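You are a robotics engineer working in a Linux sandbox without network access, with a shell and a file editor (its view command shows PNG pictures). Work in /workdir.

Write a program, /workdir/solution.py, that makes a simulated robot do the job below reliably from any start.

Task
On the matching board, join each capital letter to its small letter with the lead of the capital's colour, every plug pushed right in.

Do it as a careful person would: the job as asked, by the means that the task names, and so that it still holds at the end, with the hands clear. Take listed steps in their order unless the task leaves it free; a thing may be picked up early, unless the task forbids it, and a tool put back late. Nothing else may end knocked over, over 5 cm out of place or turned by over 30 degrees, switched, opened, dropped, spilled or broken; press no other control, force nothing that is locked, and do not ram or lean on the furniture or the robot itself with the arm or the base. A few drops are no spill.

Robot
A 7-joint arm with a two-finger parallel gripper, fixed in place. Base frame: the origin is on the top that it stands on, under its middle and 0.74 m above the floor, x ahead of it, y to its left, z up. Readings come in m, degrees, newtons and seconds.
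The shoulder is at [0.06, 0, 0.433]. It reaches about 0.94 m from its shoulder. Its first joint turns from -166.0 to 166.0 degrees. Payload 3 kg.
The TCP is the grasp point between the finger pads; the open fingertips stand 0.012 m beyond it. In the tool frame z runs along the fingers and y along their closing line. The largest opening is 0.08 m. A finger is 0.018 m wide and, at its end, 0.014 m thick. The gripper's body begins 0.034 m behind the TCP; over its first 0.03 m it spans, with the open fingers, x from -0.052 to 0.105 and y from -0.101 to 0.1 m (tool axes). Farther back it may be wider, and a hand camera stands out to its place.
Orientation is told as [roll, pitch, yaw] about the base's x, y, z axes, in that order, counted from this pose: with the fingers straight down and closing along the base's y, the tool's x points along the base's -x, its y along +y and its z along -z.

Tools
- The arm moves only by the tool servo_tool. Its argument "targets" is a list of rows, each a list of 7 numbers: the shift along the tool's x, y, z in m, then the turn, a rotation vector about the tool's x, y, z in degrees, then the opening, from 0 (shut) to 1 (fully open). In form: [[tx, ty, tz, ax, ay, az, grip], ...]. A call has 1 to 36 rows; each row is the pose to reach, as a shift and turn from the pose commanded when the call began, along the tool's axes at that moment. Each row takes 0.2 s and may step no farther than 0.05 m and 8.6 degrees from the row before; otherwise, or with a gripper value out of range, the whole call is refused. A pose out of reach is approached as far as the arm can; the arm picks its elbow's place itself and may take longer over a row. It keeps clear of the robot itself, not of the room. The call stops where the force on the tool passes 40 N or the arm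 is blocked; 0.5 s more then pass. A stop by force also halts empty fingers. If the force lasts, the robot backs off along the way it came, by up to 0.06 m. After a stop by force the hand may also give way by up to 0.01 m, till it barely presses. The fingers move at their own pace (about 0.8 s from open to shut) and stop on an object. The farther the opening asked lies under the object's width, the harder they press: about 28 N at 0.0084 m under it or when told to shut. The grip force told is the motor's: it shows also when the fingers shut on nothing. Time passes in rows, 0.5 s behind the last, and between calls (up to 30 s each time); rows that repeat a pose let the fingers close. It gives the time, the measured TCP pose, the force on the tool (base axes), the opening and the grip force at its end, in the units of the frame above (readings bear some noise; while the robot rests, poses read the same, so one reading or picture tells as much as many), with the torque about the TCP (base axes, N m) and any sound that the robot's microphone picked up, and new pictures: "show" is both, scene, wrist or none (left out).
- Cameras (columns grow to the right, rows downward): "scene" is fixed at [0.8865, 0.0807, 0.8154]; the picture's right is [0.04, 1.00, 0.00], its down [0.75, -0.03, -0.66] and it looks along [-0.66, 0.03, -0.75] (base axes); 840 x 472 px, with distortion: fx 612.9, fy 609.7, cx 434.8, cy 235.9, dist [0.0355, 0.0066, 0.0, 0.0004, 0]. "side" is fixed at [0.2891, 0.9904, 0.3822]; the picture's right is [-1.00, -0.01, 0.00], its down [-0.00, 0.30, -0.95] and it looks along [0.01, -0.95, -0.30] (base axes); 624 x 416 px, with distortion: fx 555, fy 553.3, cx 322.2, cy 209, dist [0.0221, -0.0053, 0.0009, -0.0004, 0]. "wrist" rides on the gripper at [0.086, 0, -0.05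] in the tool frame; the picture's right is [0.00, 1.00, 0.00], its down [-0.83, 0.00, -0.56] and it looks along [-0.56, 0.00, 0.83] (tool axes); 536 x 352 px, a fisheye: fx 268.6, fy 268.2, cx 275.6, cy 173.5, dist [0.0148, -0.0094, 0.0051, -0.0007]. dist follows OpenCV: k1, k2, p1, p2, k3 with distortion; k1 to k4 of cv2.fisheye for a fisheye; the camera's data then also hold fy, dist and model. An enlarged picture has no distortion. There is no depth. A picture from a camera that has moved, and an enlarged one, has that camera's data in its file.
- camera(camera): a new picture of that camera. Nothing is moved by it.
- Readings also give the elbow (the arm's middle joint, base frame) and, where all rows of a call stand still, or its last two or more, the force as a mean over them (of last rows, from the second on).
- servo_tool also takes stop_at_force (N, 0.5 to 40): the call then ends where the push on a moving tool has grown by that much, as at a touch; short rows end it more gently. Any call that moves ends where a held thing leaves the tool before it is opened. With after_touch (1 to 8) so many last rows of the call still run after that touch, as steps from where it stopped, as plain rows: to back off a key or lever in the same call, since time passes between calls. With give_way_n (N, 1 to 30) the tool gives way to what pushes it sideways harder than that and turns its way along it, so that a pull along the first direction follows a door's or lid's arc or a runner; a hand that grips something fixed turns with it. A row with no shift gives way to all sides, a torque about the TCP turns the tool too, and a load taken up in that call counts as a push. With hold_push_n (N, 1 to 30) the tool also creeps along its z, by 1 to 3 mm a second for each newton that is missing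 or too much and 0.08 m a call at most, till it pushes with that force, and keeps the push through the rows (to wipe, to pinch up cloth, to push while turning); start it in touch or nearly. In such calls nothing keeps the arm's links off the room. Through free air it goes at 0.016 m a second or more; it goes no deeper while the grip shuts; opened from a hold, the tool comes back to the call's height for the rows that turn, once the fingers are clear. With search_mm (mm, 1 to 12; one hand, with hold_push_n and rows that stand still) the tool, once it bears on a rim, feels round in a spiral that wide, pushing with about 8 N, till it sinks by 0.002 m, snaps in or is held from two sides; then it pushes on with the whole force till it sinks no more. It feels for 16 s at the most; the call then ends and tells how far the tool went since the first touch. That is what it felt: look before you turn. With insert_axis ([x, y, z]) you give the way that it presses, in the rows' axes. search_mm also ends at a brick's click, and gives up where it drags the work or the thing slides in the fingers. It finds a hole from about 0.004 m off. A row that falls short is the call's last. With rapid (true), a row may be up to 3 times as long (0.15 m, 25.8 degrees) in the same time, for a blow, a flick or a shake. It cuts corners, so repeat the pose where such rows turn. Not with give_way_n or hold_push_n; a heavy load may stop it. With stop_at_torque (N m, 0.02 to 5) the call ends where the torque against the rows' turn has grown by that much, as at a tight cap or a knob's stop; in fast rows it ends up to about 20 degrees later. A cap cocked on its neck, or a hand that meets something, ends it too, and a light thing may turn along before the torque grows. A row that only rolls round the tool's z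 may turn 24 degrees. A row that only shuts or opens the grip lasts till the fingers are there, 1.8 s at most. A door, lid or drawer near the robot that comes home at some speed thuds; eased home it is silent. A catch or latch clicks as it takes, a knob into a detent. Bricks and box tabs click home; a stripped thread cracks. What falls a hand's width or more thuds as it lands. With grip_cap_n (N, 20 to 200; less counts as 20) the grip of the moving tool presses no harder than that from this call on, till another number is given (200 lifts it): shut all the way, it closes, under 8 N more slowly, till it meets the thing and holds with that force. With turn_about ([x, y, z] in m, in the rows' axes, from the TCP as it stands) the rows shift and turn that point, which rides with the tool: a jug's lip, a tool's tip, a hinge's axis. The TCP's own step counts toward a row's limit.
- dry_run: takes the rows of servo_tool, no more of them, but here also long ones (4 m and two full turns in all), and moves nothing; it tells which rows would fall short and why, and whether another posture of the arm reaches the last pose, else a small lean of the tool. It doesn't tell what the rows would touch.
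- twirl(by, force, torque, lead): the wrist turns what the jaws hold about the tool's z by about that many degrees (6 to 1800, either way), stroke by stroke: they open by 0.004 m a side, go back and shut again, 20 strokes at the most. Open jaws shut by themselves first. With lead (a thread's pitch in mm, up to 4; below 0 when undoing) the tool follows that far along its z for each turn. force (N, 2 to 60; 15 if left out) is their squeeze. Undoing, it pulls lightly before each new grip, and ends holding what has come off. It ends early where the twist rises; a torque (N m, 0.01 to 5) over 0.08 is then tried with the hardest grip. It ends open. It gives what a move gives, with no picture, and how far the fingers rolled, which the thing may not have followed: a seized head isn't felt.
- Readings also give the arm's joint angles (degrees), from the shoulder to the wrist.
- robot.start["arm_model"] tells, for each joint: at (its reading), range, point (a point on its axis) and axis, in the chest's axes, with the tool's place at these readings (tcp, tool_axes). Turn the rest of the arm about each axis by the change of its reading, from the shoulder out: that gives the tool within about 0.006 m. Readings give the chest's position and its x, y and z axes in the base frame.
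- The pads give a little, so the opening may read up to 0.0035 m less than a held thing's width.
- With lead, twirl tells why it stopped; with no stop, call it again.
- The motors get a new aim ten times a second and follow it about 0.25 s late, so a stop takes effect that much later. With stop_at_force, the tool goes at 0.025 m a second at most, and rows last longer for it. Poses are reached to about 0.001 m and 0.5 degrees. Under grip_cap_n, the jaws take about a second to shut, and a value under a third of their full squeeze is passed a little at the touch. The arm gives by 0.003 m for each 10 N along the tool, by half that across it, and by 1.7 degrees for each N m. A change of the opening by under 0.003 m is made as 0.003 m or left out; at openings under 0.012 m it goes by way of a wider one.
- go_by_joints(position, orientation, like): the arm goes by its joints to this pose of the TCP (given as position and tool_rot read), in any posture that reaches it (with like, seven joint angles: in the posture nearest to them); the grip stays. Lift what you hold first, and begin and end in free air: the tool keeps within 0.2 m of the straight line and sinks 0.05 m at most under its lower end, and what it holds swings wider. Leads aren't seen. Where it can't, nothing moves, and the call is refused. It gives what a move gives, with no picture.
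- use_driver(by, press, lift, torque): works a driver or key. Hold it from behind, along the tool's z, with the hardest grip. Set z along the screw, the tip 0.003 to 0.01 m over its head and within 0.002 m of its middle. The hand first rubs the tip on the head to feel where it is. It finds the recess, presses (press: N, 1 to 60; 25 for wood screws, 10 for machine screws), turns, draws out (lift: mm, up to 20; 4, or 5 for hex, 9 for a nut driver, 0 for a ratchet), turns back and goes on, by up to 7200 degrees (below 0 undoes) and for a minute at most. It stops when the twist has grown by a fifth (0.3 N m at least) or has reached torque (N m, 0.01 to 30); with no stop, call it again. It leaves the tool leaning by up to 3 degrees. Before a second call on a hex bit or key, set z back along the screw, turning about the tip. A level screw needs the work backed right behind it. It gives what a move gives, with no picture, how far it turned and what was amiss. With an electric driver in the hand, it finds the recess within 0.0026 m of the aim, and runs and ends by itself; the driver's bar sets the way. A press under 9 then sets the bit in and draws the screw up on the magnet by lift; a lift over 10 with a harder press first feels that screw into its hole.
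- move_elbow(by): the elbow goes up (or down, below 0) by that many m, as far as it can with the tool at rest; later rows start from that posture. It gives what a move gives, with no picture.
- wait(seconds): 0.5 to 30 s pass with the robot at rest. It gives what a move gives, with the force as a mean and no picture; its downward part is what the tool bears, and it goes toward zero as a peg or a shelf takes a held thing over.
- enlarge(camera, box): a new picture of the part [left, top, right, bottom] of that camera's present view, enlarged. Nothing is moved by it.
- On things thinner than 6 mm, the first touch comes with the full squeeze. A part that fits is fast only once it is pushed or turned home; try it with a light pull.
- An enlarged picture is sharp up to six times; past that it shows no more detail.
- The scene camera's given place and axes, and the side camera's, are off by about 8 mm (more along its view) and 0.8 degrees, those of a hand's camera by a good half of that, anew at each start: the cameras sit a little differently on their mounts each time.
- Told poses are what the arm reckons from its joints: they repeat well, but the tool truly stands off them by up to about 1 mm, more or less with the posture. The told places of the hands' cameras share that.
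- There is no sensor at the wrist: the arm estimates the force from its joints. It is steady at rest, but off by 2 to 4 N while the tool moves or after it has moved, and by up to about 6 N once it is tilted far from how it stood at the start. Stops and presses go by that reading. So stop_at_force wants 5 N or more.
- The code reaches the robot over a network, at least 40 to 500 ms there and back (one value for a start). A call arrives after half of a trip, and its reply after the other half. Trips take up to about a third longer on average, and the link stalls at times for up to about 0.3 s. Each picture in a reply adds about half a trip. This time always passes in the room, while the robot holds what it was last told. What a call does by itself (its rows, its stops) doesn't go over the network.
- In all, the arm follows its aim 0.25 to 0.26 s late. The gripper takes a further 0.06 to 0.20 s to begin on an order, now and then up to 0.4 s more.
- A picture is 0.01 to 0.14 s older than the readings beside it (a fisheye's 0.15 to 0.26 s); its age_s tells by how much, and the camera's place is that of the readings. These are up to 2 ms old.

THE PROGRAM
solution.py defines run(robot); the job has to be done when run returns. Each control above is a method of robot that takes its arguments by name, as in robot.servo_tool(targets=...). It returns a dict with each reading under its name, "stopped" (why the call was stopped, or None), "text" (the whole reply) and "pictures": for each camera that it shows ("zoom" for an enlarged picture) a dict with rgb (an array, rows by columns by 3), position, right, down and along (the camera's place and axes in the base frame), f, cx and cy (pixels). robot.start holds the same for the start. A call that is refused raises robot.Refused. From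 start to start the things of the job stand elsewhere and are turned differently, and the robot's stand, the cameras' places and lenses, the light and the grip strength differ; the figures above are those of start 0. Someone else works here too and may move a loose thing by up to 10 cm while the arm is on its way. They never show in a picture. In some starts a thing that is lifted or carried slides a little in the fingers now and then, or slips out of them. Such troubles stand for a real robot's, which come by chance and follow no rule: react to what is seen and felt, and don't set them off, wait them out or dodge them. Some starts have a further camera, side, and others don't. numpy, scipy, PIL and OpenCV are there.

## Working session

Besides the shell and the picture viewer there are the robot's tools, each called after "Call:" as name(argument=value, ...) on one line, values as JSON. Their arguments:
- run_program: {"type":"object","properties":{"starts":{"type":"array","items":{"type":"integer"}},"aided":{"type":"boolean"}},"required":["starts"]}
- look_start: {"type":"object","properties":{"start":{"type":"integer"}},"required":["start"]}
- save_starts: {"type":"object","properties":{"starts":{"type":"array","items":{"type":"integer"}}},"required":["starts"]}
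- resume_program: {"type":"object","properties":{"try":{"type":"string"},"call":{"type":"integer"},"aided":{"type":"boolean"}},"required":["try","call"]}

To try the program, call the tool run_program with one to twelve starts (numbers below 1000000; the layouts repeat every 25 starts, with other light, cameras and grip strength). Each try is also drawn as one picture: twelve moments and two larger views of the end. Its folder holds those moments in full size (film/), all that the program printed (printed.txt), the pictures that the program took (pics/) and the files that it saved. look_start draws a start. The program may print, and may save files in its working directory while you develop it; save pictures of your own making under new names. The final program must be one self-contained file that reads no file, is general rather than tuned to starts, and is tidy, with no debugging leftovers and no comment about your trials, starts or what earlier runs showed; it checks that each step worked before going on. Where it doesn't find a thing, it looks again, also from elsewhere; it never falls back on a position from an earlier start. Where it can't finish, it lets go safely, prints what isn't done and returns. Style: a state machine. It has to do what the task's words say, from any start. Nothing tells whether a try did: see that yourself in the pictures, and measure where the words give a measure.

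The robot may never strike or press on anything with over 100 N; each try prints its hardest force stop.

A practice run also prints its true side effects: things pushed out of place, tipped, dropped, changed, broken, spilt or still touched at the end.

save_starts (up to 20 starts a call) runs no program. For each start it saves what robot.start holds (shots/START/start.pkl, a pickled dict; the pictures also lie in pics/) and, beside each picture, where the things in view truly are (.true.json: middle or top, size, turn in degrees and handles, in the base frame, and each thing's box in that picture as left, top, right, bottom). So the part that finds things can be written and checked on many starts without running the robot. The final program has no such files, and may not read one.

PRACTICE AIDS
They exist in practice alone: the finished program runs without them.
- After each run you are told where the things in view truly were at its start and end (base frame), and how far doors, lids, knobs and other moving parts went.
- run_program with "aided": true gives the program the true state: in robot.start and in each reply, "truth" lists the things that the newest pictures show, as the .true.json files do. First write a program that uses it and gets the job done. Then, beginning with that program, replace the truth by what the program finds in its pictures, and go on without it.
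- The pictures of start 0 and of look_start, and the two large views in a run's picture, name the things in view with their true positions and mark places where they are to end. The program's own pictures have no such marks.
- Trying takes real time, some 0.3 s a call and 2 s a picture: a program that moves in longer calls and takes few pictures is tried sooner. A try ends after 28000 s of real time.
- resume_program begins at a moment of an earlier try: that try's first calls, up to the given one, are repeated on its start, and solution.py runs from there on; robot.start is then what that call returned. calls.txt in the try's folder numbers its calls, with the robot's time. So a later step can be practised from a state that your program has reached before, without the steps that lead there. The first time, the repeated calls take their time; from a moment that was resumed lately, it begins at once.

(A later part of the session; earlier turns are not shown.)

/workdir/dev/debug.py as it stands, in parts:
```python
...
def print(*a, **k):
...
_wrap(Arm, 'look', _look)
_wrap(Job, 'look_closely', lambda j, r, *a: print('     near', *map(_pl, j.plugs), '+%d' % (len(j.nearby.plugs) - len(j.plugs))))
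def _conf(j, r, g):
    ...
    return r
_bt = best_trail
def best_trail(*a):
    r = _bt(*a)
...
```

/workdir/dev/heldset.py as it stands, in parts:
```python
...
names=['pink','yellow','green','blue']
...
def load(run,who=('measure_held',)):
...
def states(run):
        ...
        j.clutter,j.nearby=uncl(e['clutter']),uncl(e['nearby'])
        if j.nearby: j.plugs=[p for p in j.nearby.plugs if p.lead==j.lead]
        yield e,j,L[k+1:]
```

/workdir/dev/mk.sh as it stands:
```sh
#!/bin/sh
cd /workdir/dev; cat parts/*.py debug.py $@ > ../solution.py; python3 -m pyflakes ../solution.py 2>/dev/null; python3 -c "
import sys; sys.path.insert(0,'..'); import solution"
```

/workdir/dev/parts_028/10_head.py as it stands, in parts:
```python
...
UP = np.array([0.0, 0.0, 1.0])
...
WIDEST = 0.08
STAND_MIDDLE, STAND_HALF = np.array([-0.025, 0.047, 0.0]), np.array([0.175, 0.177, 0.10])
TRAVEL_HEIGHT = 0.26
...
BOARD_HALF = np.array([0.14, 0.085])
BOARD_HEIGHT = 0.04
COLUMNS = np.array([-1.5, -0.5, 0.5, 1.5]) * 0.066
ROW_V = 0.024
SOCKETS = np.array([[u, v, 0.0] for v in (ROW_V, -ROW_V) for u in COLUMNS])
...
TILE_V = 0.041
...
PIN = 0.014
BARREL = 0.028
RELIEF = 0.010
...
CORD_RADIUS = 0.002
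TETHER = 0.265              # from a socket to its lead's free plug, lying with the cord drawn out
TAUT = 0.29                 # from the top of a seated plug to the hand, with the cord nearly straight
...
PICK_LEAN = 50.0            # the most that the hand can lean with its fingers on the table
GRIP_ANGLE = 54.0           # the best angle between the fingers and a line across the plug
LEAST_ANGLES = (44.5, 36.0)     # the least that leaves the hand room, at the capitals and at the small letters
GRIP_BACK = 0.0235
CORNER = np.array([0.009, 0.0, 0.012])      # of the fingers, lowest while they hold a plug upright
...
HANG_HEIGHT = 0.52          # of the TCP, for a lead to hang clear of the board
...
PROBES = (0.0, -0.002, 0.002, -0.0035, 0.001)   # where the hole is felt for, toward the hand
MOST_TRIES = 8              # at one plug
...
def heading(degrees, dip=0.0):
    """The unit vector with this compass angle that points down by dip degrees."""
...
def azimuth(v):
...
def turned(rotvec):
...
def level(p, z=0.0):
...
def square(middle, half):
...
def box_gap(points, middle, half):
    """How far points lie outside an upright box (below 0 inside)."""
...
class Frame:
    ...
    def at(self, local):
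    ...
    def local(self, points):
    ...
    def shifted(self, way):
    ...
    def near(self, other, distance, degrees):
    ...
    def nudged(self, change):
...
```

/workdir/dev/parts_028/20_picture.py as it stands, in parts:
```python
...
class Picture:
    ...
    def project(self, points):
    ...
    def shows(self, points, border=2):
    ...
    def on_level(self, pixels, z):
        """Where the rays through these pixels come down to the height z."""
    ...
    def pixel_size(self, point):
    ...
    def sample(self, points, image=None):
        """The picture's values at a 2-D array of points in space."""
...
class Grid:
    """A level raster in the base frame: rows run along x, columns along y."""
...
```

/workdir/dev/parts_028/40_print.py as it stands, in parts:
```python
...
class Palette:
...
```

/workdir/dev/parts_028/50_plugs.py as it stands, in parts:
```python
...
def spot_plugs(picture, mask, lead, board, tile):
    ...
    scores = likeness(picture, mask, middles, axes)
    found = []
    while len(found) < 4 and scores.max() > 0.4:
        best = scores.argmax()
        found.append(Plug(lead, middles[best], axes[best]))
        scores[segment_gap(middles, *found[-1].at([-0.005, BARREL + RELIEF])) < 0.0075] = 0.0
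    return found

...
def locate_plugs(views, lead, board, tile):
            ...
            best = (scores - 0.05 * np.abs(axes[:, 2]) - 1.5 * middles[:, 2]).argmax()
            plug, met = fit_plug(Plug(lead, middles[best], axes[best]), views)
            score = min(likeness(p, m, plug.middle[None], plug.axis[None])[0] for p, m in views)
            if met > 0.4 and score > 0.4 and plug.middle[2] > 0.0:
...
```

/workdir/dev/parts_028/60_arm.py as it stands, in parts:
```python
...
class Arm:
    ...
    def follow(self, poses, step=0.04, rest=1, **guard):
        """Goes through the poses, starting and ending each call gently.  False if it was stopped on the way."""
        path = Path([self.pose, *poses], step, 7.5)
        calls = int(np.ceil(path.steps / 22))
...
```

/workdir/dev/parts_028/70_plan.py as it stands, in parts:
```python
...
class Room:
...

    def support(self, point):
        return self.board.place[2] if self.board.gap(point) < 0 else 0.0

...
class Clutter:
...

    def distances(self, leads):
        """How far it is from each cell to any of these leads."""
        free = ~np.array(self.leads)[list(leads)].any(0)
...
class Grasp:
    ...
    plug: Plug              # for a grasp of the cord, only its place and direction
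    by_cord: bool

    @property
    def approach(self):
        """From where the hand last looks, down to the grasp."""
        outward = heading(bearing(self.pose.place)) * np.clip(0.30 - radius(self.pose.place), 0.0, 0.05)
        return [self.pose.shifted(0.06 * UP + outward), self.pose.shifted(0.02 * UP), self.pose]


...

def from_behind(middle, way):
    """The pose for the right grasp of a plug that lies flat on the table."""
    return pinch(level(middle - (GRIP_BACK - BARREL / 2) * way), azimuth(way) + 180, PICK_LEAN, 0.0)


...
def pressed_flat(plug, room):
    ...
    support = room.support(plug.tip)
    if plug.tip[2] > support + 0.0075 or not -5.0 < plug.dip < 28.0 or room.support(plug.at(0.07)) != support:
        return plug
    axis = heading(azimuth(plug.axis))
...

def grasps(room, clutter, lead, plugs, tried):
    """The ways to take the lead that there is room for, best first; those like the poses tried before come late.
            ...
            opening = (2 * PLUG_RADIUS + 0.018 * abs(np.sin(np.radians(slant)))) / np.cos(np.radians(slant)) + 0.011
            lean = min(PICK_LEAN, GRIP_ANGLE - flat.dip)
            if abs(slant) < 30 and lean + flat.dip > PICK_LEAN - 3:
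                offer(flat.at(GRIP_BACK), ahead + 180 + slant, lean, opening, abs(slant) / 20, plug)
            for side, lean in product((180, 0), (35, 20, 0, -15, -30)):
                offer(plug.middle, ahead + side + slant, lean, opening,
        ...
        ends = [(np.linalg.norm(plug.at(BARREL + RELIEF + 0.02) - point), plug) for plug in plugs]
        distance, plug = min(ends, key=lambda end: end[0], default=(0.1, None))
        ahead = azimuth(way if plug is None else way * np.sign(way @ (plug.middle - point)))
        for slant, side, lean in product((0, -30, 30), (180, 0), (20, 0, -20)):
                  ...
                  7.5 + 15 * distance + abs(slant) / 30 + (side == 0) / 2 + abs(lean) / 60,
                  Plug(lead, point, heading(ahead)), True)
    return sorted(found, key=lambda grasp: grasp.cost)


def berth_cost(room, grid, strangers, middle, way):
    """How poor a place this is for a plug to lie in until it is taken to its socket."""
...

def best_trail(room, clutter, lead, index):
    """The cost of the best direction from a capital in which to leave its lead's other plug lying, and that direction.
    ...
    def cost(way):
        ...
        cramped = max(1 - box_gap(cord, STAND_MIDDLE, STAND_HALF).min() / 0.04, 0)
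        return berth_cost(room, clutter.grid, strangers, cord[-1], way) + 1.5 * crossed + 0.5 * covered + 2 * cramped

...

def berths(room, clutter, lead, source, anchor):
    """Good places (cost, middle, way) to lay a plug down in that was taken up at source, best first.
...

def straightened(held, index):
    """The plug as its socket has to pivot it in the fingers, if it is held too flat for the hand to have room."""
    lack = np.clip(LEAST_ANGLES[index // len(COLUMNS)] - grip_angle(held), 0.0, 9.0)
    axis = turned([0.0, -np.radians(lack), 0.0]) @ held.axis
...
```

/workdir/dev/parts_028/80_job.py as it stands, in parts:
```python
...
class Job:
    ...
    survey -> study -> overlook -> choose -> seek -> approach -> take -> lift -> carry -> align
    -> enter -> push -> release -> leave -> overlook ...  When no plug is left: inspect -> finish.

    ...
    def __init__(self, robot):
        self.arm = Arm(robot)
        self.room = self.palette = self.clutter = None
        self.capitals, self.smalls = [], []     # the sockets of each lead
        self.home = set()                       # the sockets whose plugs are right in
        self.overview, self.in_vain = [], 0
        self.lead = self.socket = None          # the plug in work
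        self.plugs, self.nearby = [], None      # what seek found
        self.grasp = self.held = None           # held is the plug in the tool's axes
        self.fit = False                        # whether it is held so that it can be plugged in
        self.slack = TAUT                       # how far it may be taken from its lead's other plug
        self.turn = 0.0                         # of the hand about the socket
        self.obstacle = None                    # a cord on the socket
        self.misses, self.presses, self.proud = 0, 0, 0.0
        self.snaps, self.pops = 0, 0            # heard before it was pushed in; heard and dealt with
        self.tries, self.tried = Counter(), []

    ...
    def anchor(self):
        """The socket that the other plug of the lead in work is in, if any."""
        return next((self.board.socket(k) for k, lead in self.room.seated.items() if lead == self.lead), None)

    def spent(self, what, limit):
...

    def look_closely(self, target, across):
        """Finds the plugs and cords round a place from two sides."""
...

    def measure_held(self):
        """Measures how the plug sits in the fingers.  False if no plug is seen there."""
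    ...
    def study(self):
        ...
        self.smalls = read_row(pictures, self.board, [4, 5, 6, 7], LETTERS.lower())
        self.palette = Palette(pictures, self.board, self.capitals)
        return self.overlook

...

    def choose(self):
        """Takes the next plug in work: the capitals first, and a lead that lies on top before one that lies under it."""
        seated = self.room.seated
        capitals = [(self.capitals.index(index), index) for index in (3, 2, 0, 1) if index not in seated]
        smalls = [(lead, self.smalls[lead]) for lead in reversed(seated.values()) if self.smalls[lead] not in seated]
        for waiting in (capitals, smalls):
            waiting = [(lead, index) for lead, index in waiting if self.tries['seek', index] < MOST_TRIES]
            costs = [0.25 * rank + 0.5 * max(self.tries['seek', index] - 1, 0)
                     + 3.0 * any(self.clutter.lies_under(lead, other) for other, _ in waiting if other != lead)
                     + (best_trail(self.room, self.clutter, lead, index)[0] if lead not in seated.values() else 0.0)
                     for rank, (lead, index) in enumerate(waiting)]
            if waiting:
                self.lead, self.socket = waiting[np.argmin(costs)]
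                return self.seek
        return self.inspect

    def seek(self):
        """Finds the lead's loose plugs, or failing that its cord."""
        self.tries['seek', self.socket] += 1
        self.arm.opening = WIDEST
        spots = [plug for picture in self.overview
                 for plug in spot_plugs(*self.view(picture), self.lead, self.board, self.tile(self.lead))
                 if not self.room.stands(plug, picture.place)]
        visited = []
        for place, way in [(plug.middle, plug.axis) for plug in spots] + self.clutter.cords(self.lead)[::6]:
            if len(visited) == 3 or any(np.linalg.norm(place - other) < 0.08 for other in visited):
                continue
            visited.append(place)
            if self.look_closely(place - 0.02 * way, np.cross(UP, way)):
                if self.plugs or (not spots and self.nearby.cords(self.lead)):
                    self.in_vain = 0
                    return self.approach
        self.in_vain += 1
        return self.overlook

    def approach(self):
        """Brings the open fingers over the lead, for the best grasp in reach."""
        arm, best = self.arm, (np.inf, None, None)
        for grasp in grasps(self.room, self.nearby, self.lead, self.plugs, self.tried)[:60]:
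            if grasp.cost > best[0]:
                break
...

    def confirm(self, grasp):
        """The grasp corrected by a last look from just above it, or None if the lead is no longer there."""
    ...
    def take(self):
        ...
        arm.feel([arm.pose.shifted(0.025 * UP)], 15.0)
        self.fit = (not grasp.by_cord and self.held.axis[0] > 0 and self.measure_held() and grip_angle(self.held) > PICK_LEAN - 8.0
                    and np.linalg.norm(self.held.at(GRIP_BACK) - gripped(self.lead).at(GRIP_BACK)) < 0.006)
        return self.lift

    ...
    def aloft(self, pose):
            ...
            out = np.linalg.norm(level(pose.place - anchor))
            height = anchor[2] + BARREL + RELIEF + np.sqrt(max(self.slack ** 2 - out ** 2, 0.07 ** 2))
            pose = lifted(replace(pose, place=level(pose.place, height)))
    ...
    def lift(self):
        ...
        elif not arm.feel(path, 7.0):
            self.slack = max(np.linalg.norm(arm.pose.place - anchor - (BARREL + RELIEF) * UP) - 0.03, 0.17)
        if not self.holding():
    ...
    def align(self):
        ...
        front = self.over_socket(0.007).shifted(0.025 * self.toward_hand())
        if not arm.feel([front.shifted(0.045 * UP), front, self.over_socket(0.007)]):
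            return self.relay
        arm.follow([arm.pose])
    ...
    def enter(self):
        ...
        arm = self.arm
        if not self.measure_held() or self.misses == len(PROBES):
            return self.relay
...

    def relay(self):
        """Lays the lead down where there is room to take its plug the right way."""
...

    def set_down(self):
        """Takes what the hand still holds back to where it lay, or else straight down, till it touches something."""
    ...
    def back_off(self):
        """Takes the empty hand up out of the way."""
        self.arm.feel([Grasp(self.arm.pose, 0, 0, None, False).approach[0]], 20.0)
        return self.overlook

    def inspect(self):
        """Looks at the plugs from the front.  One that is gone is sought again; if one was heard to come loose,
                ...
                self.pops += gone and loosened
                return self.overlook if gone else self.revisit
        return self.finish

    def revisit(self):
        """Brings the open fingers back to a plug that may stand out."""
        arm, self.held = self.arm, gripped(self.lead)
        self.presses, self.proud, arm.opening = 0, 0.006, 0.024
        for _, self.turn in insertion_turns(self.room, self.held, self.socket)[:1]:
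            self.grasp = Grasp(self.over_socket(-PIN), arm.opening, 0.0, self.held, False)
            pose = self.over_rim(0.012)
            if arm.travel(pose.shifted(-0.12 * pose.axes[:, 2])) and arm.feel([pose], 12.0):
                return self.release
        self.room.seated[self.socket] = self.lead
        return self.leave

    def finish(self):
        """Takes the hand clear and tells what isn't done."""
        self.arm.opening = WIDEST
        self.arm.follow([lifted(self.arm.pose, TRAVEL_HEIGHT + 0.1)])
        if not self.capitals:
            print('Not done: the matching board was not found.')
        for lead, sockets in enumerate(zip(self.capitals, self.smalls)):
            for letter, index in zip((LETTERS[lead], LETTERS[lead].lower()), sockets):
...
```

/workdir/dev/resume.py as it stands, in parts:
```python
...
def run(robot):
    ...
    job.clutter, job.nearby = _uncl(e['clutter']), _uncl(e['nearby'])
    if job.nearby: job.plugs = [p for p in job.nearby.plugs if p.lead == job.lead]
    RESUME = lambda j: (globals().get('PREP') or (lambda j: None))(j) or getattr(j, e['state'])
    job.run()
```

View /workdir/v/a.jpg

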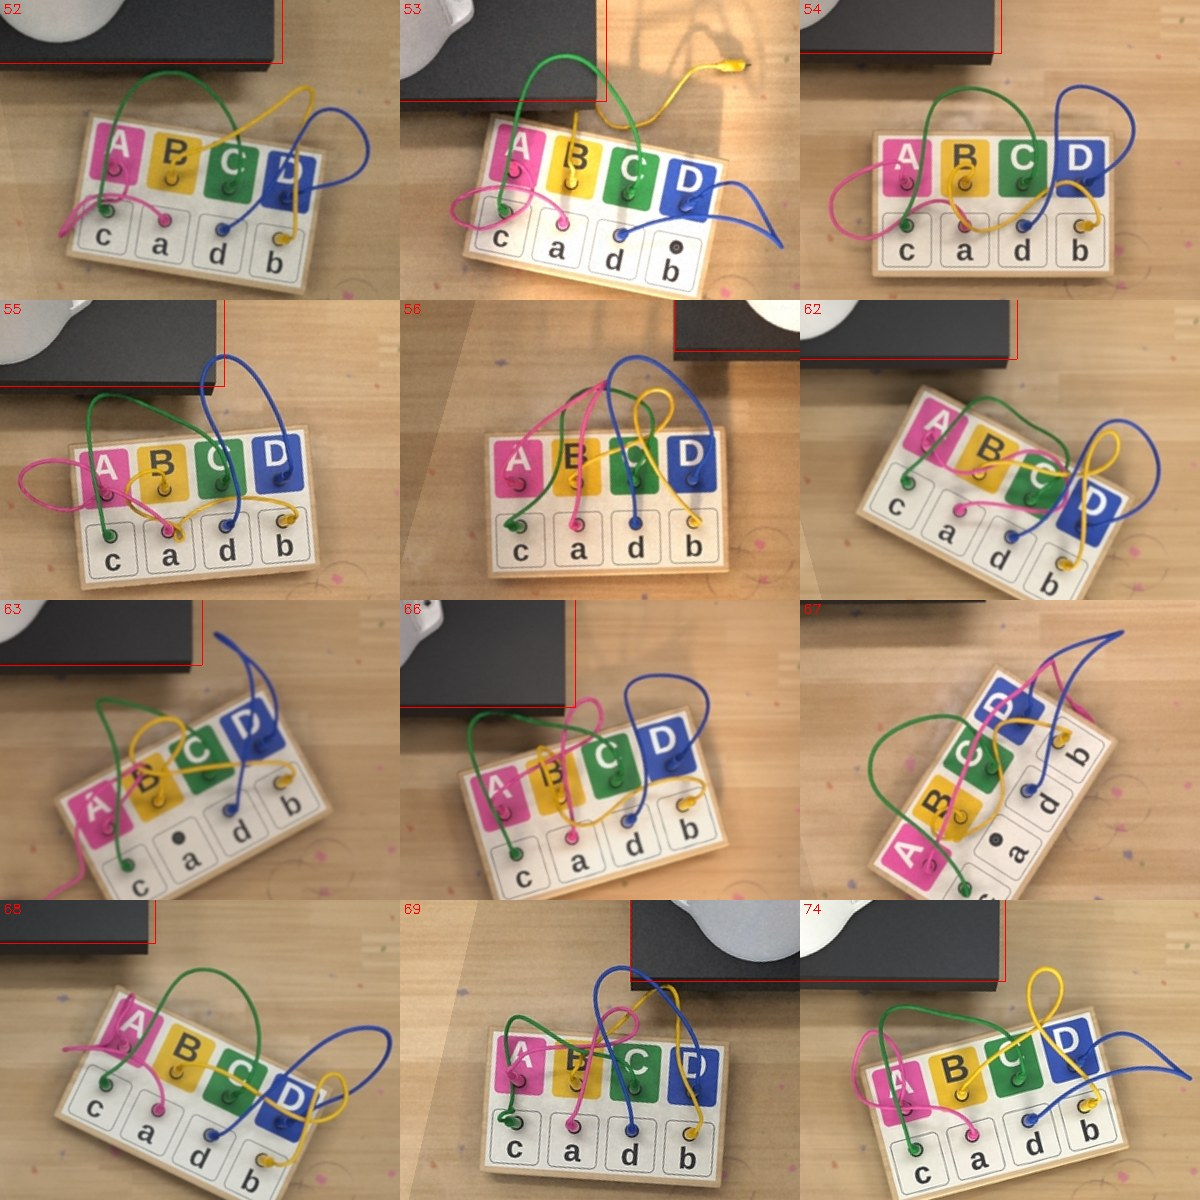

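```bash
cd /workdir/dev; python3 - <<'EOF'
import re
def sub(f, a, b, n=1):
    s = open('parts/' + f).read()
    assert s.count(a) >= 1, (f, a)
    assert n == 0 or s.count(a) == n, (f, a, s.count(a))
    open('parts/' + f, 'w').write(s.replace(a, b))

# ---- head
sub('10_head.py', "STAND_MIDDLE, STAND_HALF = np.array([-0.025, 0.047, 0.0]), np.array([0.175, 0.177, 0.10])",
    "STAND_MIDDLE, STAND_HALF = np.array([-0.025, 0.044, 0.0]), np.array([0.175, 0.174, 0.10])")
sub('10_head.py', "TETHER = 0.265 ", "TETHER = 0.245 ")
sub('10_head.py', """LEAST_ANGLES = (44.5, 36.0)     # the least that leaves the hand room, at the capitals and at the small letters
""", """CAPITAL_ANGLE, SMALL_ANGLE = 44.5, 36.0     # the least that leaves the hand room at either row of sockets
PIVOT = 4.5                 # a socket can turn a plug in the fingers by this much
DIRECT = 3.0                # a grasp that costs less takes the plug straight to its socket
""")

# ---- plug fit
sub('50_plugs.py', """            plug, met = fit_plug(Plug(lead, middles[best], axes[best]), views)
""", """            plug, met = fit_plug(Plug(lead, middles[best], axes[best]), views,
                                 doubt=lambda p: [min(p.at([0.0, BARREL])[:, 2].min() - 0.004, 0.0) / 0.001, p.dip / 20])
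""")

# ---- arm
sub('60_arm.py', "path = Path([self.pose, *poses], step, 7.5)", "path = Path([self.pose, *poses], step, min(np.degrees(step / 0.12), 7.5))")

# ---- plan
sub('70_plan.py', """    def support(self, point):
""", """    def anchor(self, lead):
        \"\"\"The top of the lead's plug that is in a socket, if there is one.\"\"\"
        return next((self.board.socket(index) + (BARREL + RELIEF) * UP for index in self.seated if self.seated[index] == lead), None)

    def support(self, point):
""")
sub('70_plan.py', """    by_cord: bool

""", """    by_cord: bool
    slack: float            # how far it may be taken from the lead's other plug

""")
sub('70_plan.py', """def from_behind(middle, way):
    \"\"\"The pose for the right grasp of a plug that lies flat on the table.\"\"\"
    return pinch(level(middle - (GRIP_BACK - BARREL / 2) * way), azimuth(way) + 180, PICK_LEAN, 0.0)
""", """def from_behind(middle, way, lean=PICK_LEAN):
    \"\"\"The pose for the right grasp of a plug that lies flat on the table.\"\"\"
    return pinch(level(middle - (GRIP_BACK - BARREL / 2) * way), azimuth(way) + 180, lean, 0.0)


def leans(least, dip=0.0):
    \"\"\"The leans (cost, lean) of the hand that hold a plug with this dip at more than the least angle.\"\"\"
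    most = min(PICK_LEAN, GRIP_ANGLE - dip)
    return [(less / 14, most - less) for less in (0, 3, 6, 12) if most - less + dip > least + 1.5]


def least_angle(index):
    return CAPITAL_ANGLE if SOCKETS[index][1] > 0 else SMALL_ANGLE
""")
sub('70_plan.py', """    if plug.tip[2] > support + 0.0075 or not -5.0 < plug.dip < 28.0 or room.support(plug.at(0.07)) != support:
""", """    if min(plug.tip[2], plug.middle[2] - 0.002) > support + 0.0075 or plug.dip > 28.0 or room.support(plug.at(0.07)) != support:
""")
sub('70_plan.py', "def grasps(room, clutter, lead, plugs, tried):", "def grasps(room, clutter, lead, index, tried):")
sub('70_plan.py', """    found = []

    def offer(point, yaw, lean, opening, cost, plug, by_cord=False):
        grasp = Grasp(pinch(point, yaw, lean, room.support(point)), opening, cost, plug, by_cord)
""", """    plugs, anchor, found = clutter.plugs_of(lead), room.anchor(lead), []

    def offer(point, yaw, lean, opening, cost, plug, by_cord=False, slack=TAUT):
        grasp = Grasp(pinch(point, yaw, lean, room.support(point)), opening, cost, plug, by_cord, slack)
""")
sub('70_plan.py', """            lean = min(PICK_LEAN, GRIP_ANGLE - flat.dip)
            if abs(slant) < 30 and lean + flat.dip > PICK_LEAN - 3:
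                offer(flat.at(GRIP_BACK), ahead + 180 + slant, lean, opening, abs(slant) / 20, plug)
""", """            for cost, lean in leans(least_angle(index), flat.dip) if abs(slant) < 30 else []:
                offer(flat.at(GRIP_BACK), ahead + 180 + slant, lean, opening, cost + abs(slant) / 20, plug)
""")
sub('70_plan.py', """        distance, plug = min(ends, key=lambda end: end[0], default=(0.1, None))
""", """        out = TAUT - 0.1 if anchor is None else np.linalg.norm(point - anchor)
        distance, plug = min(ends, key=lambda end: end[0], default=(max(TAUT - out, 0.03), None))
""")
sub('70_plan.py', """                  Plug(lead, point, heading(ahead)), True)
""", """                  Plug(lead, point, heading(ahead)), True, min(max(TAUT - 0.03 - 1.5 * distance, out), TAUT))
""")
sub('70_plan.py', """    def distances(self, leads):
""", """    def plugs_of(self, lead):
        return [plug for plug in self.plugs if plug.lead == lead]

    def distances(self, leads):
""")
s = open('parts/70_plan.py').read()
a, b = s.index('def berth_cost'), s.index('def best_trail')
s = s[:a] + '''def berth_cost(room, grid, strangers, middle, way, least):
    """How poor a place this is for a plug to lie in until it is taken at the least angle or more."""
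    margin = room.table_margin(middle + np.outer([0.03, -0.1], way))
    crowd = grid.read(strangers, middle + np.outer([0.03, 0.0, -0.04], way), 0.1).min()
    cramped = np.inf
    for cost, lean in leans(least):
        if cost < cramped:
            pose = from_behind(middle, way, lean)
            clear = room.clearance(pose.at(BODY))
            cramped = min(cramped, cost + 2 * awkwardness(pose) ** 2 + 2 * max(1 - clear / 0.035, 0) ** 2 + 3 * (clear < 0.004))
    return cramped + 3 * max(1 - margin / 0.09, 0) ** 2 + 10 * (margin < 0.02) + 2.5 * max(1 - crowd / 0.06, 0) ** 2


''' + s[b:]
a, b = s.index('def berths('), s.index('def straightened')
s = s[:a] + '''def free_berths(room, clutter, lead, index, source):
    """Places (cost, middle, way) for a plug of a loose lead that was taken up at source; its cord needs a free lane."""
    strangers = clutter.strangers(lead)
    for middle in Grid(room.table[0] + 0.06, room.table[1] - 0.06, 0.035).points(0.0).reshape(-1, 3):
        distance = np.linalg.norm(level(middle - source))
        if distance < 0.4 and room.board.gap(middle) > 0.04 and 0.24 < radius(middle) < 0.6:
            for way in map(heading, range(0, 360, 20)):
                lane = middle - np.outer(np.linspace(0.05, 0.35, 11), way)
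                gap = min(clutter.grid.read(strangers, lane, 0.1).min(), room.clearance(lane), room.table_margin(lane))
                cost = 2 * distance + 2.5 * max(1 - gap / 0.05, 0)
                if cost < 5.0:
                    yield cost + berth_cost(room, clutter.grid, strangers, middle, way, least_angle(index)), middle, way


def tethered_berths(room, clutter, lead, index, source, reach):
    """The same for a plugged lead, within reach of its socket.  Once let go, the plug tends to point away from there."""
    strangers, anchor = clutter.strangers(lead), level(room.anchor(lead))
    for angle, short in product(range(0, 360, 6), (0.0, 0.025, 0.05)):
        middle = anchor + (reach - short) * heading(angle)
        if room.board.gap(middle) > 0.02 and 0.22 < radius(middle) < 0.62:
            costs = {turn: berth_cost(room, clutter.grid, strangers, middle, heading(angle + turn), least_angle(index))
                     for turn in (0, -20, 20)}
            for turn, cost in costs.items():
                yield ((cost + costs[0]) / 2 + abs(turn) / 40 + 6 * short + 1.5 * np.linalg.norm(level(middle - source)),
                       middle, heading(angle + turn))


''' + s[b:]
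s += '''

def loop_at_stand(board, sockets, views):
    """Where a plugged lead's loop comes nearest to the robot's base plate, or farthest over it, and the gap there."""
    middle = (board.socket(sockets[0]) + board.socket(sockets[1])) / 2
    points = Grid(middle - 0.17, middle + 0.17, 0.001).points(STAND_HALF[2])
    loop = np.any([(picture.sample(points, mask) > 0.4) & picture.shows(points) for picture, mask in views], axis=0)
    points = points[loop & (np.linalg.norm((points - middle)[..., :2], axis=-1) < 0.17) & (board.local(points)[..., 1] > 0.06)]
    gaps = box_gap(points[:, :2], STAND_MIDDLE[:2], STAND_HALF[:2])
    return (points[gaps.argsort()[5]], np.sort(gaps)[5]) if len(gaps) > 20 else (middle, np.inf)


def dragged(board, index, way):
    """The board once it has been drawn along the table by one of its sockets."""
    arm, middle = level(board.socket(index) - board.place), level(board.place)
    spin = np.cross(arm, way) / (arm @ arm + BOARD_GYRATION ** 2)
    return board.nudged(np.concatenate([way - np.cross(spin, arm), spin]))
'''
s = s.replace("    arm, middle = level(board.socket(index) - board.place), level(board.place)\n", "    arm = level(board.socket(index) - board.place)\n")
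open('parts/70_plan.py', 'w').write(s)
sub('70_plan.py', "return berth_cost(room, clutter.grid, strangers, cord[-1], way) + 1.5", "return berth_cost(room, clutter.grid, strangers, cord[-1], way, SMALL_ANGLE) + 1.5")
sub('70_plan.py', "lack = np.clip(LEAST_ANGLES[index // len(COLUMNS)] - grip_angle(held), 0.0, 9.0)", "lack = np.clip(least_angle(index) - grip_angle(held), 0.0, PIVOT)")
sub('70_plan.py', """    found = []
    for turn in (0, -5, 5, -10, 10, -20, 20, -30, 30, -45, 45):
""", """    found = []
    for turn in (0, -5, 5, -10, 10, -20, 20, -30, 30, -45, 45) if grip_angle(held) > least_angle(index) - PIVOT else ():
""")
sub('10_head.py', "BOARD_HEIGHT = 0.04\n", "BOARD_HEIGHT = 0.04\nBOARD_GYRATION = 0.087      # the radius that its friction on the table acts at\n")

# ---- job
J = '80_job.py'
sub(J, """        self.room = self.palette = self.clutter = None
""", """        self.room = self.palette = self.clutter = None
        self.origin = None                      # where the board stood at first
""")
sub(J, """        self.plugs, self.nearby = [], None      # what seek found
""", """        self.nearby = None                      # what seek found
""")
sub(J, "self.tries, self.tried = Counter(), []", "self.tries, self.tried = Counter(), [[] for _ in SOCKETS]")
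sub(J, """        \"\"\"The socket that the other plug of the lead in work is in, if any.\"\"\"
        return next((self.board.socket(k) for k, lead in self.room.seated.items() if lead == self.lead), None)
""", """        return self.room.anchor(self.lead)
""")
s = open('parts/' + J).read()
a, b = s.index('    def look_closely'), s.index('    def measure_held')
s = s[:a] + '''    def spots(self, picture):
        """Where one picture seems to show loose plugs of the lead in work."""
        return [plug for plug in spot_plugs(*self.view(picture), self.lead, self.board, self.tile(self.lead))
                if not self.room.stands(plug, picture.place)]

    def look_closely(self, target, way):
        """The plugs and cords round a place, seen from either side of the plug that lies there; or None."""
        across, pictures = np.cross(UP, way), []
        over = level(target) - 0.055 * across
        while self.arm.look_down(over, 0.28, bearing(target)):
            pictures.append(self.arm.look(square(level(target), 0.14)))
            if len(pictures) == 2:
                nearby = Clutter(pictures, self.palette, self.board, Grid(target - 0.18, target + 0.18, 0.001))
                for lead in range(len(self.capitals)):
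                    plugs = locate_plugs([self.view(picture, lead) for picture in pictures], lead, self.board, self.tile(lead))
                    nearby.plugs += [plug for plug in plugs if not self.room.stands(plug)]
                return nearby
            side = next((np.cross(UP, plug.axis) for plug in self.spots(pictures[0])), across)
            over = over + np.copysign(0.11, side @ across) * side
        return None

''' + s[b:]
a, b = s.index('    def choose'), s.index('    def confirm')
s = s[:a] + '''    def choose(self):
        """Takes the next plug in work: the capitals first, and a lead that lies on top before one that lies under it.

        Of the leads that are plugged at one end, the last one laid lies on top.
        """
        seated, tries = self.room.seated, {index: self.tries['seek', index] for index in range(len(SOCKETS))}
        capitals = [(self.capitals.index(index), index) for index in (3, 2, 0, 1) if index not in seated and tries[index] < MOST_TRIES]
        smalls = [(lead, self.smalls[lead]) for lead in reversed(seated.values())
                  if self.smalls[lead] not in seated and tries[self.smalls[lead]] < MOST_TRIES]
        if capitals:
            costs = [0.25 * rank + 0.5 * max(tries[index] - 1, 0) + best_trail(self.room, self.clutter, lead, index)[0]
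                     + 3.0 * any(self.clutter.lies_under(lead, other) for other, _ in capitals if other != lead)
                     for rank, (lead, index) in enumerate(capitals)]
        else:
            costs = [rank + 1.1 * max(tries[index] - 3, 0) for rank, (_, index) in enumerate(smalls)]
        if not costs:
            return self.tidy
        self.lead, self.socket = (capitals or smalls)[np.argmin(costs)]
        return self.seek

    def seek(self):
        """Finds a loose plug of the lead, and if that lies badly the other one too; failing that, the lead's cord."""
        self.tries['seek', self.socket] += 1
        self.arm.opening = WIDEST
        spots = [(plug.middle, plug.axis) for picture in self.overview for plug in self.spots(picture)]
        visited, found, best = [], 0, (np.inf, None)
        for rank, (place, way) in enumerate(spots + self.clutter.cords(self.lead)[::6]):
            if best[0] < DIRECT or len(visited) == 3 or found > (self.anchor is None and rank < len(spots)):
                break
            if all(np.linalg.norm(place - other) > 0.08 for other in visited):
                visited.append(place)
                nearby = self.look_closely(place - 0.02 * way, way)
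                if nearby is not None and (nearby.plugs_of(self.lead) or not spots or self.in_vain):
                    found += len(nearby.plugs_of(self.lead))
                    best = min(best, (self.best_grasp(nearby)[0], nearby), key=lambda entry: entry[0])
        self.nearby = best[1]
        self.in_vain = self.in_vain + 1 if self.nearby is None else 0
        return self.overlook if self.nearby is None else self.approach

    def best_grasp(self, nearby):
        """The best grasp in reach, with its cost before it and the way there after it."""
        arm, best = self.arm, (np.inf, None, None)
        for grasp in grasps(self.room, nearby, self.lead, self.socket, self.tried[self.socket])[:60]:
            if grasp.cost > best[0]:
                break
            path, ease = arm.route([lifted(arm.pose, 0.22)], [lifted(grasp.approach[0], 0.22), *grasp.approach])
            if path is not None and grasp.cost + 2.0 * (1.0 - ease) ** 2 < best[0]:
                best = grasp.cost + 2.0 * (1.0 - ease) ** 2, grasp, path
        return best

    def approach(self):
        """Brings the open fingers over the lead."""
        arm = self.arm
        _, grasp, path = self.best_grasp(self.nearby)
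        if grasp is None:
            return self.overlook
        self.tried[self.socket].append(grasp.pose)
        arrived = arm.take(path) and arm.follow(grasp.approach[:1], step=0.02, rest=2)
        self.grasp = self.confirm(grasp) if arrived else None
        if self.grasp is None:
            return self.back_off
        arm.grip(grasp.opening)
        return self.take if arm.feel(self.grasp.approach[1:2]) else self.back_off

''' + s[b:]
open('parts/' + J, 'w').write(s)
sub(J, """        self.palette = Palette(pictures, self.board, self.capitals)
""", """        self.palette, self.origin = Palette(pictures, self.board, self.capitals), self.board
""")
sub(J, """        self.fit = (not grasp.by_cord and self.held.axis[0] > 0 and self.measure_held() and grip_angle(self.held) > PICK_LEAN - 8.0
""", """        self.fit = (not grasp.by_cord and self.held.axis[0] > 0 and self.measure_held()
                    and grip_angle(self.held) > least_angle(self.socket) - PIVOT / 2
""")
sub(J, "height = anchor[2] + BARREL + RELIEF + np.sqrt(", "height = anchor[2] + np.sqrt(")
sub(J, """        self.slack = TAUT
        if anchor is not None and self.grasp.by_cord:
            self.slack = max(np.linalg.norm(level(arm.pose.place - anchor)), 0.17)
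        path, rise""", """        self.slack = self.grasp.slack
        path, rise""")
sub(J, "self.slack = max(np.linalg.norm(arm.pose.place - anchor - (BARREL + RELIEF) * UP) - 0.03, 0.17)",
       "self.slack = min(max(np.linalg.norm(arm.pose.place - anchor) - 0.03, 0.17), self.slack)")
sub(J, """        if not arm.feel([front.shifted(0.045 * UP), front, self.over_socket(0.007)]):
""", """        view = self.over_socket(0.007 + 0.0016 * max(46.0 - grip_angle(straightened(self.held, index)), 0.0))
        if not arm.feel([front.shifted(0.045 * UP), front, self.over_socket(0.007), view]):
""")
sub(J, "if not self.measure_held() or self.misses == len(PROBES):", "if not self.measure_held() or not self.has_room() or self.misses == len(PROBES):")
s = open('parts/' + J).read()
a, b = s.index('    def relay'), s.index('    def set_down')
s = s[:a] + '''    def berths(self, ahead):
        """Good places (cost, middle, way) for the plug, which lies this far ahead of the fingers; best first.

        Where it has been tried before is a poor place.
        """
        known = self.room, self.clutter, self.lead, self.socket, self.grasp.plug.middle
        reach = np.sqrt(max(self.slack ** 2 - (BOARD_HEIGHT + BARREL + RELIEF) ** 2, 0.01)) - 0.015 + ahead
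        return sorted(((cost + sum(2.0 * max(1 - np.linalg.norm(middle - pose.place) / 0.15, 0) for pose in self.tried[self.socket]), middle, way)
                       for cost, middle, way in (free_berths(*known) if self.anchor is None else tethered_berths(*known, reach))),
                      key=lambda berth: berth[0])

    def relay(self):
        """Lays the lead down where there is room to take its plug the right way."""
        arm, held, anchor = self.arm, self.held, self.anchor
        if not self.holding():
            return self.let_go
        hand = np.concatenate([BODY, finger_points(0.03)])
        lean = np.clip(grip_angle(held) * np.sign(held.axis[0]), -30.0, PICK_LEAN)
        steps = [(0.05, 0.16)] if anchor is not None else [(0.29, 0.3), (0.14, 0.14)]
        ahead = 0.05 if self.grasp.by_cord else 0.005
        up, best = [top for top in [self.aloft(arm.pose)] if top and top.place[2] > arm.pose.place[2] + 0.05], (np.inf, None, None)
        for cost, middle, way in self.berths(ahead)[:200]:
            if cost > best[0]:
                break
            yaw = azimuth(way) + (180.0 if held.axis[0] > 0 else 0.0)
            pose = pinch(middle - ahead * way, yaw, lean, 0.0)
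            high = [lifted(Frame(level(pose.place - back * way, height), hand_axes(yaw, min(lean, 20.0)))) for back, height in steps]
            down = [self.aloft(high[0]), *high, pose.shifted(0.05 * UP - 0.03 * way), pose.shifted(0.02 * UP), pose]
            if all(down) and min(self.room.clearance(low.at(hand)) for low in down[-3:]) > 0.005:
                path, ease = arm.route(up, down, self.aloft)
                if path is not None and cost + 3.0 * (1.0 - ease) ** 2 < best[0]:
                    best = cost + 3.0 * (1.0 - ease) ** 2, path, down
        _, path, down = best
        if path is not None and arm.take(path, 0.025) and self.holding() and arm.follow(down[1:-2], 0.025):
            if arm.feel(down[-2:-1], 12.0):
                arm.feel(down[-1:], 6.0, 0.003)
            return self.let_go
        if anchor is None and self.holding() and not self.spent(('unwind', self.socket), 2) and arm.unwind(HANG_HEIGHT + 0.06):
            return self.relay
        return self.set_down

''' + s[b:]
a, b = s.index('    def revisit'), s.index('    def finish')
s = s[:a] + '''    def revisit(self):
        \"\"\"Brings the open fingers back to a plug that may stand out.\"\"\"
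        self.presses, self.proud = 0, 0.006
        if self.reach_seated():
            return self.release
        self.room.seated[self.socket] = self.lead
        return self.leave

    def reach_seated(self):
        """Brings the open fingers to either side of the cord of the plug in the socket in work.  False if they don't get there."""
        arm, self.held = self.arm, gripped(self.lead)
        arm.opening = 0.024
        for _, self.turn in insertion_turns(self.room, self.held, self.socket)[:1]:
            self.grasp = Grasp(self.over_socket(-PIN), arm.opening, 0.0, self.held, False, TAUT)
            pose = self.over_rim(0.012)
            return arm.travel(pose.shifted(-0.12 * pose.axes[:, 2])) and arm.feel([pose], 12.0)
        return False

''' + s[b:]
a = s.index('    def inspect')
s = s[:a] + '''    def tidy(self):
        """Where a lead's loop rests on the robot's base plate, draws the board a little away from that by a plug."""
        arm, board, seated = self.arm, self.board, self.room.seated
        loops = [loop_at_stand(board, sockets, [self.view(picture, lead) for picture in self.overview])
                 for lead, sockets in enumerate(zip(self.capitals, self.smalls)) if self.home.issuperset(sockets)]
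        place, gap = min(loops, key=lambda loop: loop[1], default=(None, np.inf))
        if gap > 0.01 or self.spent('tidy', 4):
            return self.inspect
        if not board.near(self.origin, 0.05, 30.0):
            self.origin = board
        pulls = [(index, length * heading(angle)) for index in self.home.intersection(self.smalls)
                 for length in np.arange(0.01, 0.07, 0.005) for angle in range(-60, 61, 20)]
        best = np.inf, None, None
        for index, way in pulls:
            moved = dragged(board, index, way)
            if moved.near(self.origin, 0.042, 22.0):
                gaps = box_gap(moved.at(board.local([point for point, _ in loops]))[:, :2], STAND_MIDDLE[:2], STAND_HALF[:2])
                cost = np.linalg.norm(moved.place - self.origin.place) + 0.3 * np.linalg.norm(way) + 4.0 * max(0.025 - gaps.min(), 0.0)
                best = min(best, (cost, index, way), key=lambda pull: pull[0]) if gaps.min() > gap + 0.005 else best
        _, self.socket, way = best
        if way is None:
            return self.inspect
        self.lead = seated.pop(self.socket)
        if self.reach_seated():
            arm.settle(self.over_socket(-PIN), 0.0006)
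            arm.grip(0.0)
            if self.holds_barrel():
                arm.feel([arm.pose.shifted(way)], 15.0, 0.003)
            arm.grip(0.024)
            arm.follow([arm.pose.shifted(0.012 * UP)], step=0.004)
        seated[self.socket] = self.lead
        return self.leave

''' + s[a:]
s = s.replace("Grasp(self.arm.pose, 0, 0, None, False).approach[0]", "clear_of(self.arm.pose)")
open('parts/' + J, 'w').write(s)
sub('70_plan.py', """        outward = heading(bearing(self.pose.place)) * np.clip(0.30 - radius(self.pose.place), 0.0, 0.05)
        return [self.pose.shifted(0.06 * UP + outward), self.pose.shifted(0.02 * UP), self.pose]
""", """        return [clear_of(self.pose), self.pose.shifted(0.02 * UP), self.pose]


def clear_of(pose):
    \"\"\"The pose a little higher, and near the robot's stand also farther out.\"\"\"
    return pose.shifted(0.06 * UP + heading(bearing(pose.place)) * np.clip(0.30 - radius(pose.place), 0.0, 0.05))
""")
EOF
grep -n "anchor" parts/80_job.py | head -60
```

```text
43:    def anchor(self):
44:        return self.room.anchor(self.lead)
189:            if best[0] < DIRECT or len(visited) == 3 or found > (self.anchor is None and rank < len(spots)):
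284:        anchor = self.anchor
285:        if anchor is None:
288:            out = np.linalg.norm(level(pose.place - anchor))
289:            height = anchor[2] + np.sqrt(max(self.slack ** 2 - out ** 2, 0.07 ** 2))
291:        return pose if np.linalg.norm(level(pose.place - anchor)) < self.slack + 0.01 else None
295:        arm, pose, anchor = self.arm, self.arm.pose, self.anchor
296:        if anchor is not None:
297:            over = anchor + unit(level(pose.place - anchor)) * min(np.linalg.norm(level(pose.place - anchor)), 0.64 * self.slack)
310:            cost = abs(roll) / 200 + max(np.linalg.norm(level(step.place - over)) for step in rise[:2]) / (0.03 if anchor is None else 0.3)
320:        arm, anchor = self.arm, self.anchor
324:        if anchor is None:
328:            self.slack = min(max(np.linalg.norm(arm.pose.place - anchor) - 0.03, 0.17), self.slack)
335:        hover, anchor = upright(self.held, self.board, self.socket, turn, HOVER), self.anchor
336:        if anchor is not None:
338:            return [self.aloft(replace(hover, place=(anchor + hover.place) / 2 + 0.06 * outward)),
351:        trail = best_trail(self.room, self.clutter, self.lead, self.socket)[1] if self.anchor is None else None
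386:        if arm.sounds['pop'] > self.pops and self.anchor is not None and not self.spent(('pop', self.socket), 1):
387:            return self.check_anchor
402:    def check_anchor(self):
551:                       for cost, middle, way in (free_berths(*known) if self.anchor is None else tethered_berths(*known, reach))),
556:        arm, held, anchor = self.arm, self.held, self.anchor
561:        steps = [(0.05, 0.16)] if anchor is not None else [(0.29, 0.3), (0.14, 0.14)]
580:        if anchor is None and self.holding() and not self.spent(('unwind', self.socket), 2) and arm.unwind(HANG_HEIGHT + 0.06):
```

```bash
cd /workdir/dev; cat > ed.py <<'EOF'
def sub(f, a, b, n=1):
    f = f if '/' in f or f == 'debug.py' else 'parts/' + f
    s = open(f).read()
    assert s.count(a) >= 1, (f, a)
    assert n == 0 or s.count(a) == n, (f, a, s.count(a))
    open(f, 'w').write(s.replace(a, b))
def between(f, a, b, new):
    f = 'parts/' + f
    s = open(f).read(); i = s.index(a); j = s.index(b, i) if b else len(s)
    open(f, 'w').write(s[:i] + new + s[j:])
J, P = '80_job.py', '70_plan.py'
EOF
python3 - <<'EOF'
from ed import *
between(P, 'def dragged', None, '''def dragged(board, index, way):
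    """The board once it has been drawn along the table by one of its sockets."""
    lever = level(board.socket(index) - board.place)
    axes = turned(np.cross(lever, way) / (lever @ lever + BOARD_GYRATION ** 2)) @ board.axes
    return Board(board.socket(index) + way - axes @ SOCKETS[index], axes)


def best_pull(board, origin, sockets, loops):
    """The socket and the way to draw the board by, to take these places on its loops off the base plate; or None."""
    def gap(moved):
        return box_gap(moved.at(board.local(loops))[:, :2], STAND_MIDDLE[:2], STAND_HALF[:2]).min()

    pulls = []
    for index, length, angle in product(sockets, np.arange(0.01, 0.07, 0.005), range(-60, 61, 20)):
        moved = dragged(board, index, length * heading(angle))
        if moved.near(origin, 0.042, 22.0) and gap(moved) > gap(board) + 0.005:
            cost = np.linalg.norm(moved.place - origin.place) + 0.3 * length + 4.0 * max(0.025 - gap(moved), 0.0)
            pulls.append((cost, index, length * heading(angle)))
    return min(pulls, key=lambda pull: pull[0])[1:] if pulls else None
''')
between(J, '    def tidy', '    def inspect', '')
sub(J, '''    def finish(self):
''', '''    def tidy(self):
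        """Where a lead's loop rests on the robot's base plate, draws the board a little away from that by a plug."""
        arm, board, seated = self.arm, self.board, self.room.seated
        loops = [loop_at_stand(board, sockets, [self.view(picture, lead) for picture in self.overview])
                 for lead, sockets in enumerate(zip(self.capitals, self.smalls)) if self.home.issuperset(sockets)]
        if all(gap > 0.01 for _, gap in loops) or self.spent('tidy', 3):
            return self.finish
        if not board.near(self.origin, 0.05, 30.0):
            self.origin = board
        handles = self.home.intersection(self.smalls) if self.tries['tidy'] == 1 else [self.socket]
        pull = best_pull(board, self.origin, handles, [place for place, _ in loops])
        if pull is None:
            return self.finish
        self.socket, way = pull
        self.lead = seated.pop(self.socket)
        if self.reach_seated():
            arm.settle(self.over_socket(-PIN), 0.0006)
            arm.grip(0.0)
            before = arm.pose
            if self.holds_barrel():
                arm.feel([before.shifted(way)], 15.0, 0.003)
            self.room.board = dragged(board, self.socket, level(arm.pose.place - before.place))
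            arm.grip(0.024)
            arm.follow([arm.pose.shifted(0.012 * UP)], step=0.004)
        seated[self.socket] = self.lead
        return self.leave

    def finish(self):
''')
sub(J, "        if not costs:\n            return self.tidy\n", "        if not costs:\n            return self.tidy if self.tries['tidy'] else self.inspect\n")
sub(J, "                return self.overlook if gone else self.revisit\n        return self.finish\n", "                return self.overlook if gone else self.revisit\n        return self.tidy\n")
sub(J, "When no plug is left: inspect -> finish.", "When no plug is left: inspect -> tidy -> finish.")
sub('debug.py', "lambda j, r, *a: print('     near', *map(_pl, j.plugs), '+%d' % (len(j.nearby.plugs) - len(j.plugs))))", "lambda j, r, *a: r and print('     near', *map(_pl, r.plugs_of(j.lead)), '+%d' % (len(r.plugs) - len(r.plugs_of(j.lead)))))")
sub('debug.py', "_bt = best_trail\n", """_bp = best_pull
def best_pull(board, origin, sockets, loops):
    r = _bp(board, origin, sockets, loops)
    print('     pull', r, 'gaps', np.round(1000 * box_gap(np.array(loops)[:, :2], STAND_MIDDLE[:2], STAND_HALF[:2])), 'board', board.place[:2], '%.0f' % azimuth(board.axes[:, 0]))
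    return r
_bt = best_trail
""")
sub('./resume.py', "    if job.nearby: job.plugs = [p for p in job.nearby.plugs if p.lead == job.lead]\n", """    if len(job.tried) != 8 or not all(isinstance(t, list) for t in job.tried): job.tried = [[] for _ in SOCKETS]
    if job.grasp is not None and not hasattr(job.grasp, 'slack'): job.grasp.slack = TAUT
    if job.origin is None and job.room: job.origin = job.board
""")
sub('./heldset.py', "        if j.nearby: j.plugs=[p for p in j.nearby.plugs if p.lead==j.lead]\n", """        if len(j.tried) != 8 or not all(isinstance(t, list) for t in j.tried): j.tried = [[] for _ in SOCKETS]
        if j.grasp is not None and not hasattr(j.grasp, 'slack'): j.grasp.slack = TAUT
""")
EOF
./mk.sh lim.py; cat lib.py; python3 t41.py $(cd ../runs; ls -d 028_*) 2>&1 | tail -40
```

```text
import glob,os,sys,types
src=''.join(open(f).read() for f in sorted(glob.glob('/workdir/dev/parts/*.py')))
if not os.path.exists('/workdir/dev/sol.py') or open('/workdir/dev/sol.py').read()!=src:
    open('/workdir/dev/sol.tmp%d'%os.getpid(),'w').write(src); os.replace('/workdir/dev/sol.tmp%d'%os.getpid(),'/workdir/dev/sol.py')
from sol import *
import sol, pickle, json, time
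def loadpic(f,mount=np.zeros(6)):
    c=json.load(open(f+'.json')); c['rgb']=cv2.imread(f+'.png')[:,:,::-1].copy(); return Picture(c,mount)
np.set_printoptions(precision=4,suppress=True,linewidth=200)
53 37 [0.238 0.469 0.009] az151 dip10 true [0.236, 0.472, 0.006] 90 err 3.5 base az-135
53 37 [0.257 0.507 0.007] az146 dip15 true [0.255, 0.509, 0.007] 93 err 1.5 base az-135
53 580 none [[0.232, 0.256, 0.052], [0.063, 0.433, 0.006]]
53 584 [0.061 0.431 0.009] az165 dip41 true [0.063, 0.433, 0.006] 90 err 3.8 base az151
53 626 [0.106 0.455 0.011] az127 dip12 true [0.105, 0.459, 0.006] 90 err 5.1 base az150
53 745 none [[0.112, 0.55, 0.006], [0.246, 0.321, 0.052]]
55 670 none [[0.081, 0.488, 0.006], [0.232, 0.298, 0.052]]
56 318 [-0.033 -0.51   0.01 ] az-174 dip-14 true [-0.035, -0.511, 0.006] 90 err 4.7 base az-19
56 364 [ 0.007 -0.522  0.009] az-178 dip10 true [0.004, -0.524, 0.006] 90 err 3.0 base az-69
56 421 none [[0.284, 0.098, 0.006], [0.273, -0.172, 0.052]]
63 30 [0.347 0.417 0.001] az166 dip1 true [0.346, 0.417, 0.006] 90 err 5.1 base az-43
63 30 [0.357 0.455 0.007] az174 dip-27 true [0.356, 0.457, 0.007] 92 err 2.1 base az-43
63 46 [0.357 0.455 0.008] az174 dip-26 true [0.356, 0.457, 0.007] 92 err 2.9 base az-42
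63 156 none [[0.278, 0.466, 0.007], [-0.065, 0.563, 0.006]]
67 35 [0.218 0.478 0.002] az171 dip0 true [0.215, 0.477, 0.007] 93 err 5.6 base az-62
67 35 [0.211 0.437 0.001] az172 dip0 true [0.209, 0.436, 0.006] 90 err 4.7 base az-62
67 889 [0.256 0.338 0.009] az57 dip12 true [0.258, 0.339, 0.014] 60 err 5.8 base az-138
68 38 [0.25  0.543 0.012] az154 dip9 true [0.247, 0.545, 0.007] 93 err 5.0 base az-124
68 38 [0.235 0.505 0.011] az158 dip10 true [0.232, 0.506, 0.006] 90 err 4.7 base az-124
68 454 [0.111 0.503 0.008] az140 dip11 true [0.108, 0.503, 0.006] 90 err 2.4 base az178
69 530 none [[0.306, 0.166, 0.006], [0.252, -0.06, 0.052]]
74 35 [0.184 0.454 0.001] az-14 dip-0 true [0.175, 0.454, 0.006] 90 err 12.2 base az10
74 434 none [[0.071, 0.527, 0.006], [0.22, 0.309, 0.052]]
74 493 none [[0.043, 0.414, 0.006], [0.237, 0.245, 0.052]]
203 [0.0015 0.0028] [0.638  4.9556]
```

```bash
cd /workdir/dev; cat > t43.py <<'EOF'
from heldset import *
import sys
ims=[]
for arg in sys.argv[1:]:
    run,n=arg.split(':'); n=int(n)
    L=load(run,('look_closely',))
    for a,b in zip(L[::2],L[1::2]):
        if b['n']!=n: continue
        job=a['job']; B=Board(*a['board']); lead=a['lead']; pal=job['palette']
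        views=[(e['picture'],pal.mask(e['picture'],lead)) for e in (a,b)]
        P=locate_plugs(views,lead,B,np.array([SOCKETS[job['capitals'][lead]][0],TILE_V]))
        T=[np.array(t['centre']) for t in b['truth'] if t['name']==names[lead]+' plug']
        mid=views[0][0].on_level(views[0][0].centre[None]*0+np.array(views[0][0].rgb.shape[1::-1])/2,0.0)[0]
        c=min(T,key=lambda t:np.linalg.norm(t-mid))
        for pic,m in views:
            im=pic.rgb.astype(np.uint8)[:,:,::-1].copy(); u=pic.project(c); s=int(0.06/pic.pixel_size(c))
            M=np.float32([[150/s,0,150-u[0]*150/s],[0,150/s,150-u[1]*150/s]])
            im=cv2.warpAffine(im,M,(300,300))
            for p in P:
                for q in pic.project(outline(p,pic)[0]): cv2.circle(im,tuple(np.int32(M@np.append(q,1))),1,(0,0,255),-1)
            cv2.putText(im,arg[9:],(3,13),0,0.45,(0,0,0),1); ims.append(im)
cols=4
while len(ims)%cols: ims.append(ims[0]*0)
cv2.imwrite('/workdir/v/a.jpg',np.vstack([np.hstack(ims[k:k+cols]) for k in range(0,len(ims),cols)]),[1,88])
EOF
python3 t43.py 028_start63:30 028_start67:35 028_start74:35 028_start68:38 028_start53:580 028_start55:670 028_start74:434 028_start69:530
```

```text
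(no output)
```

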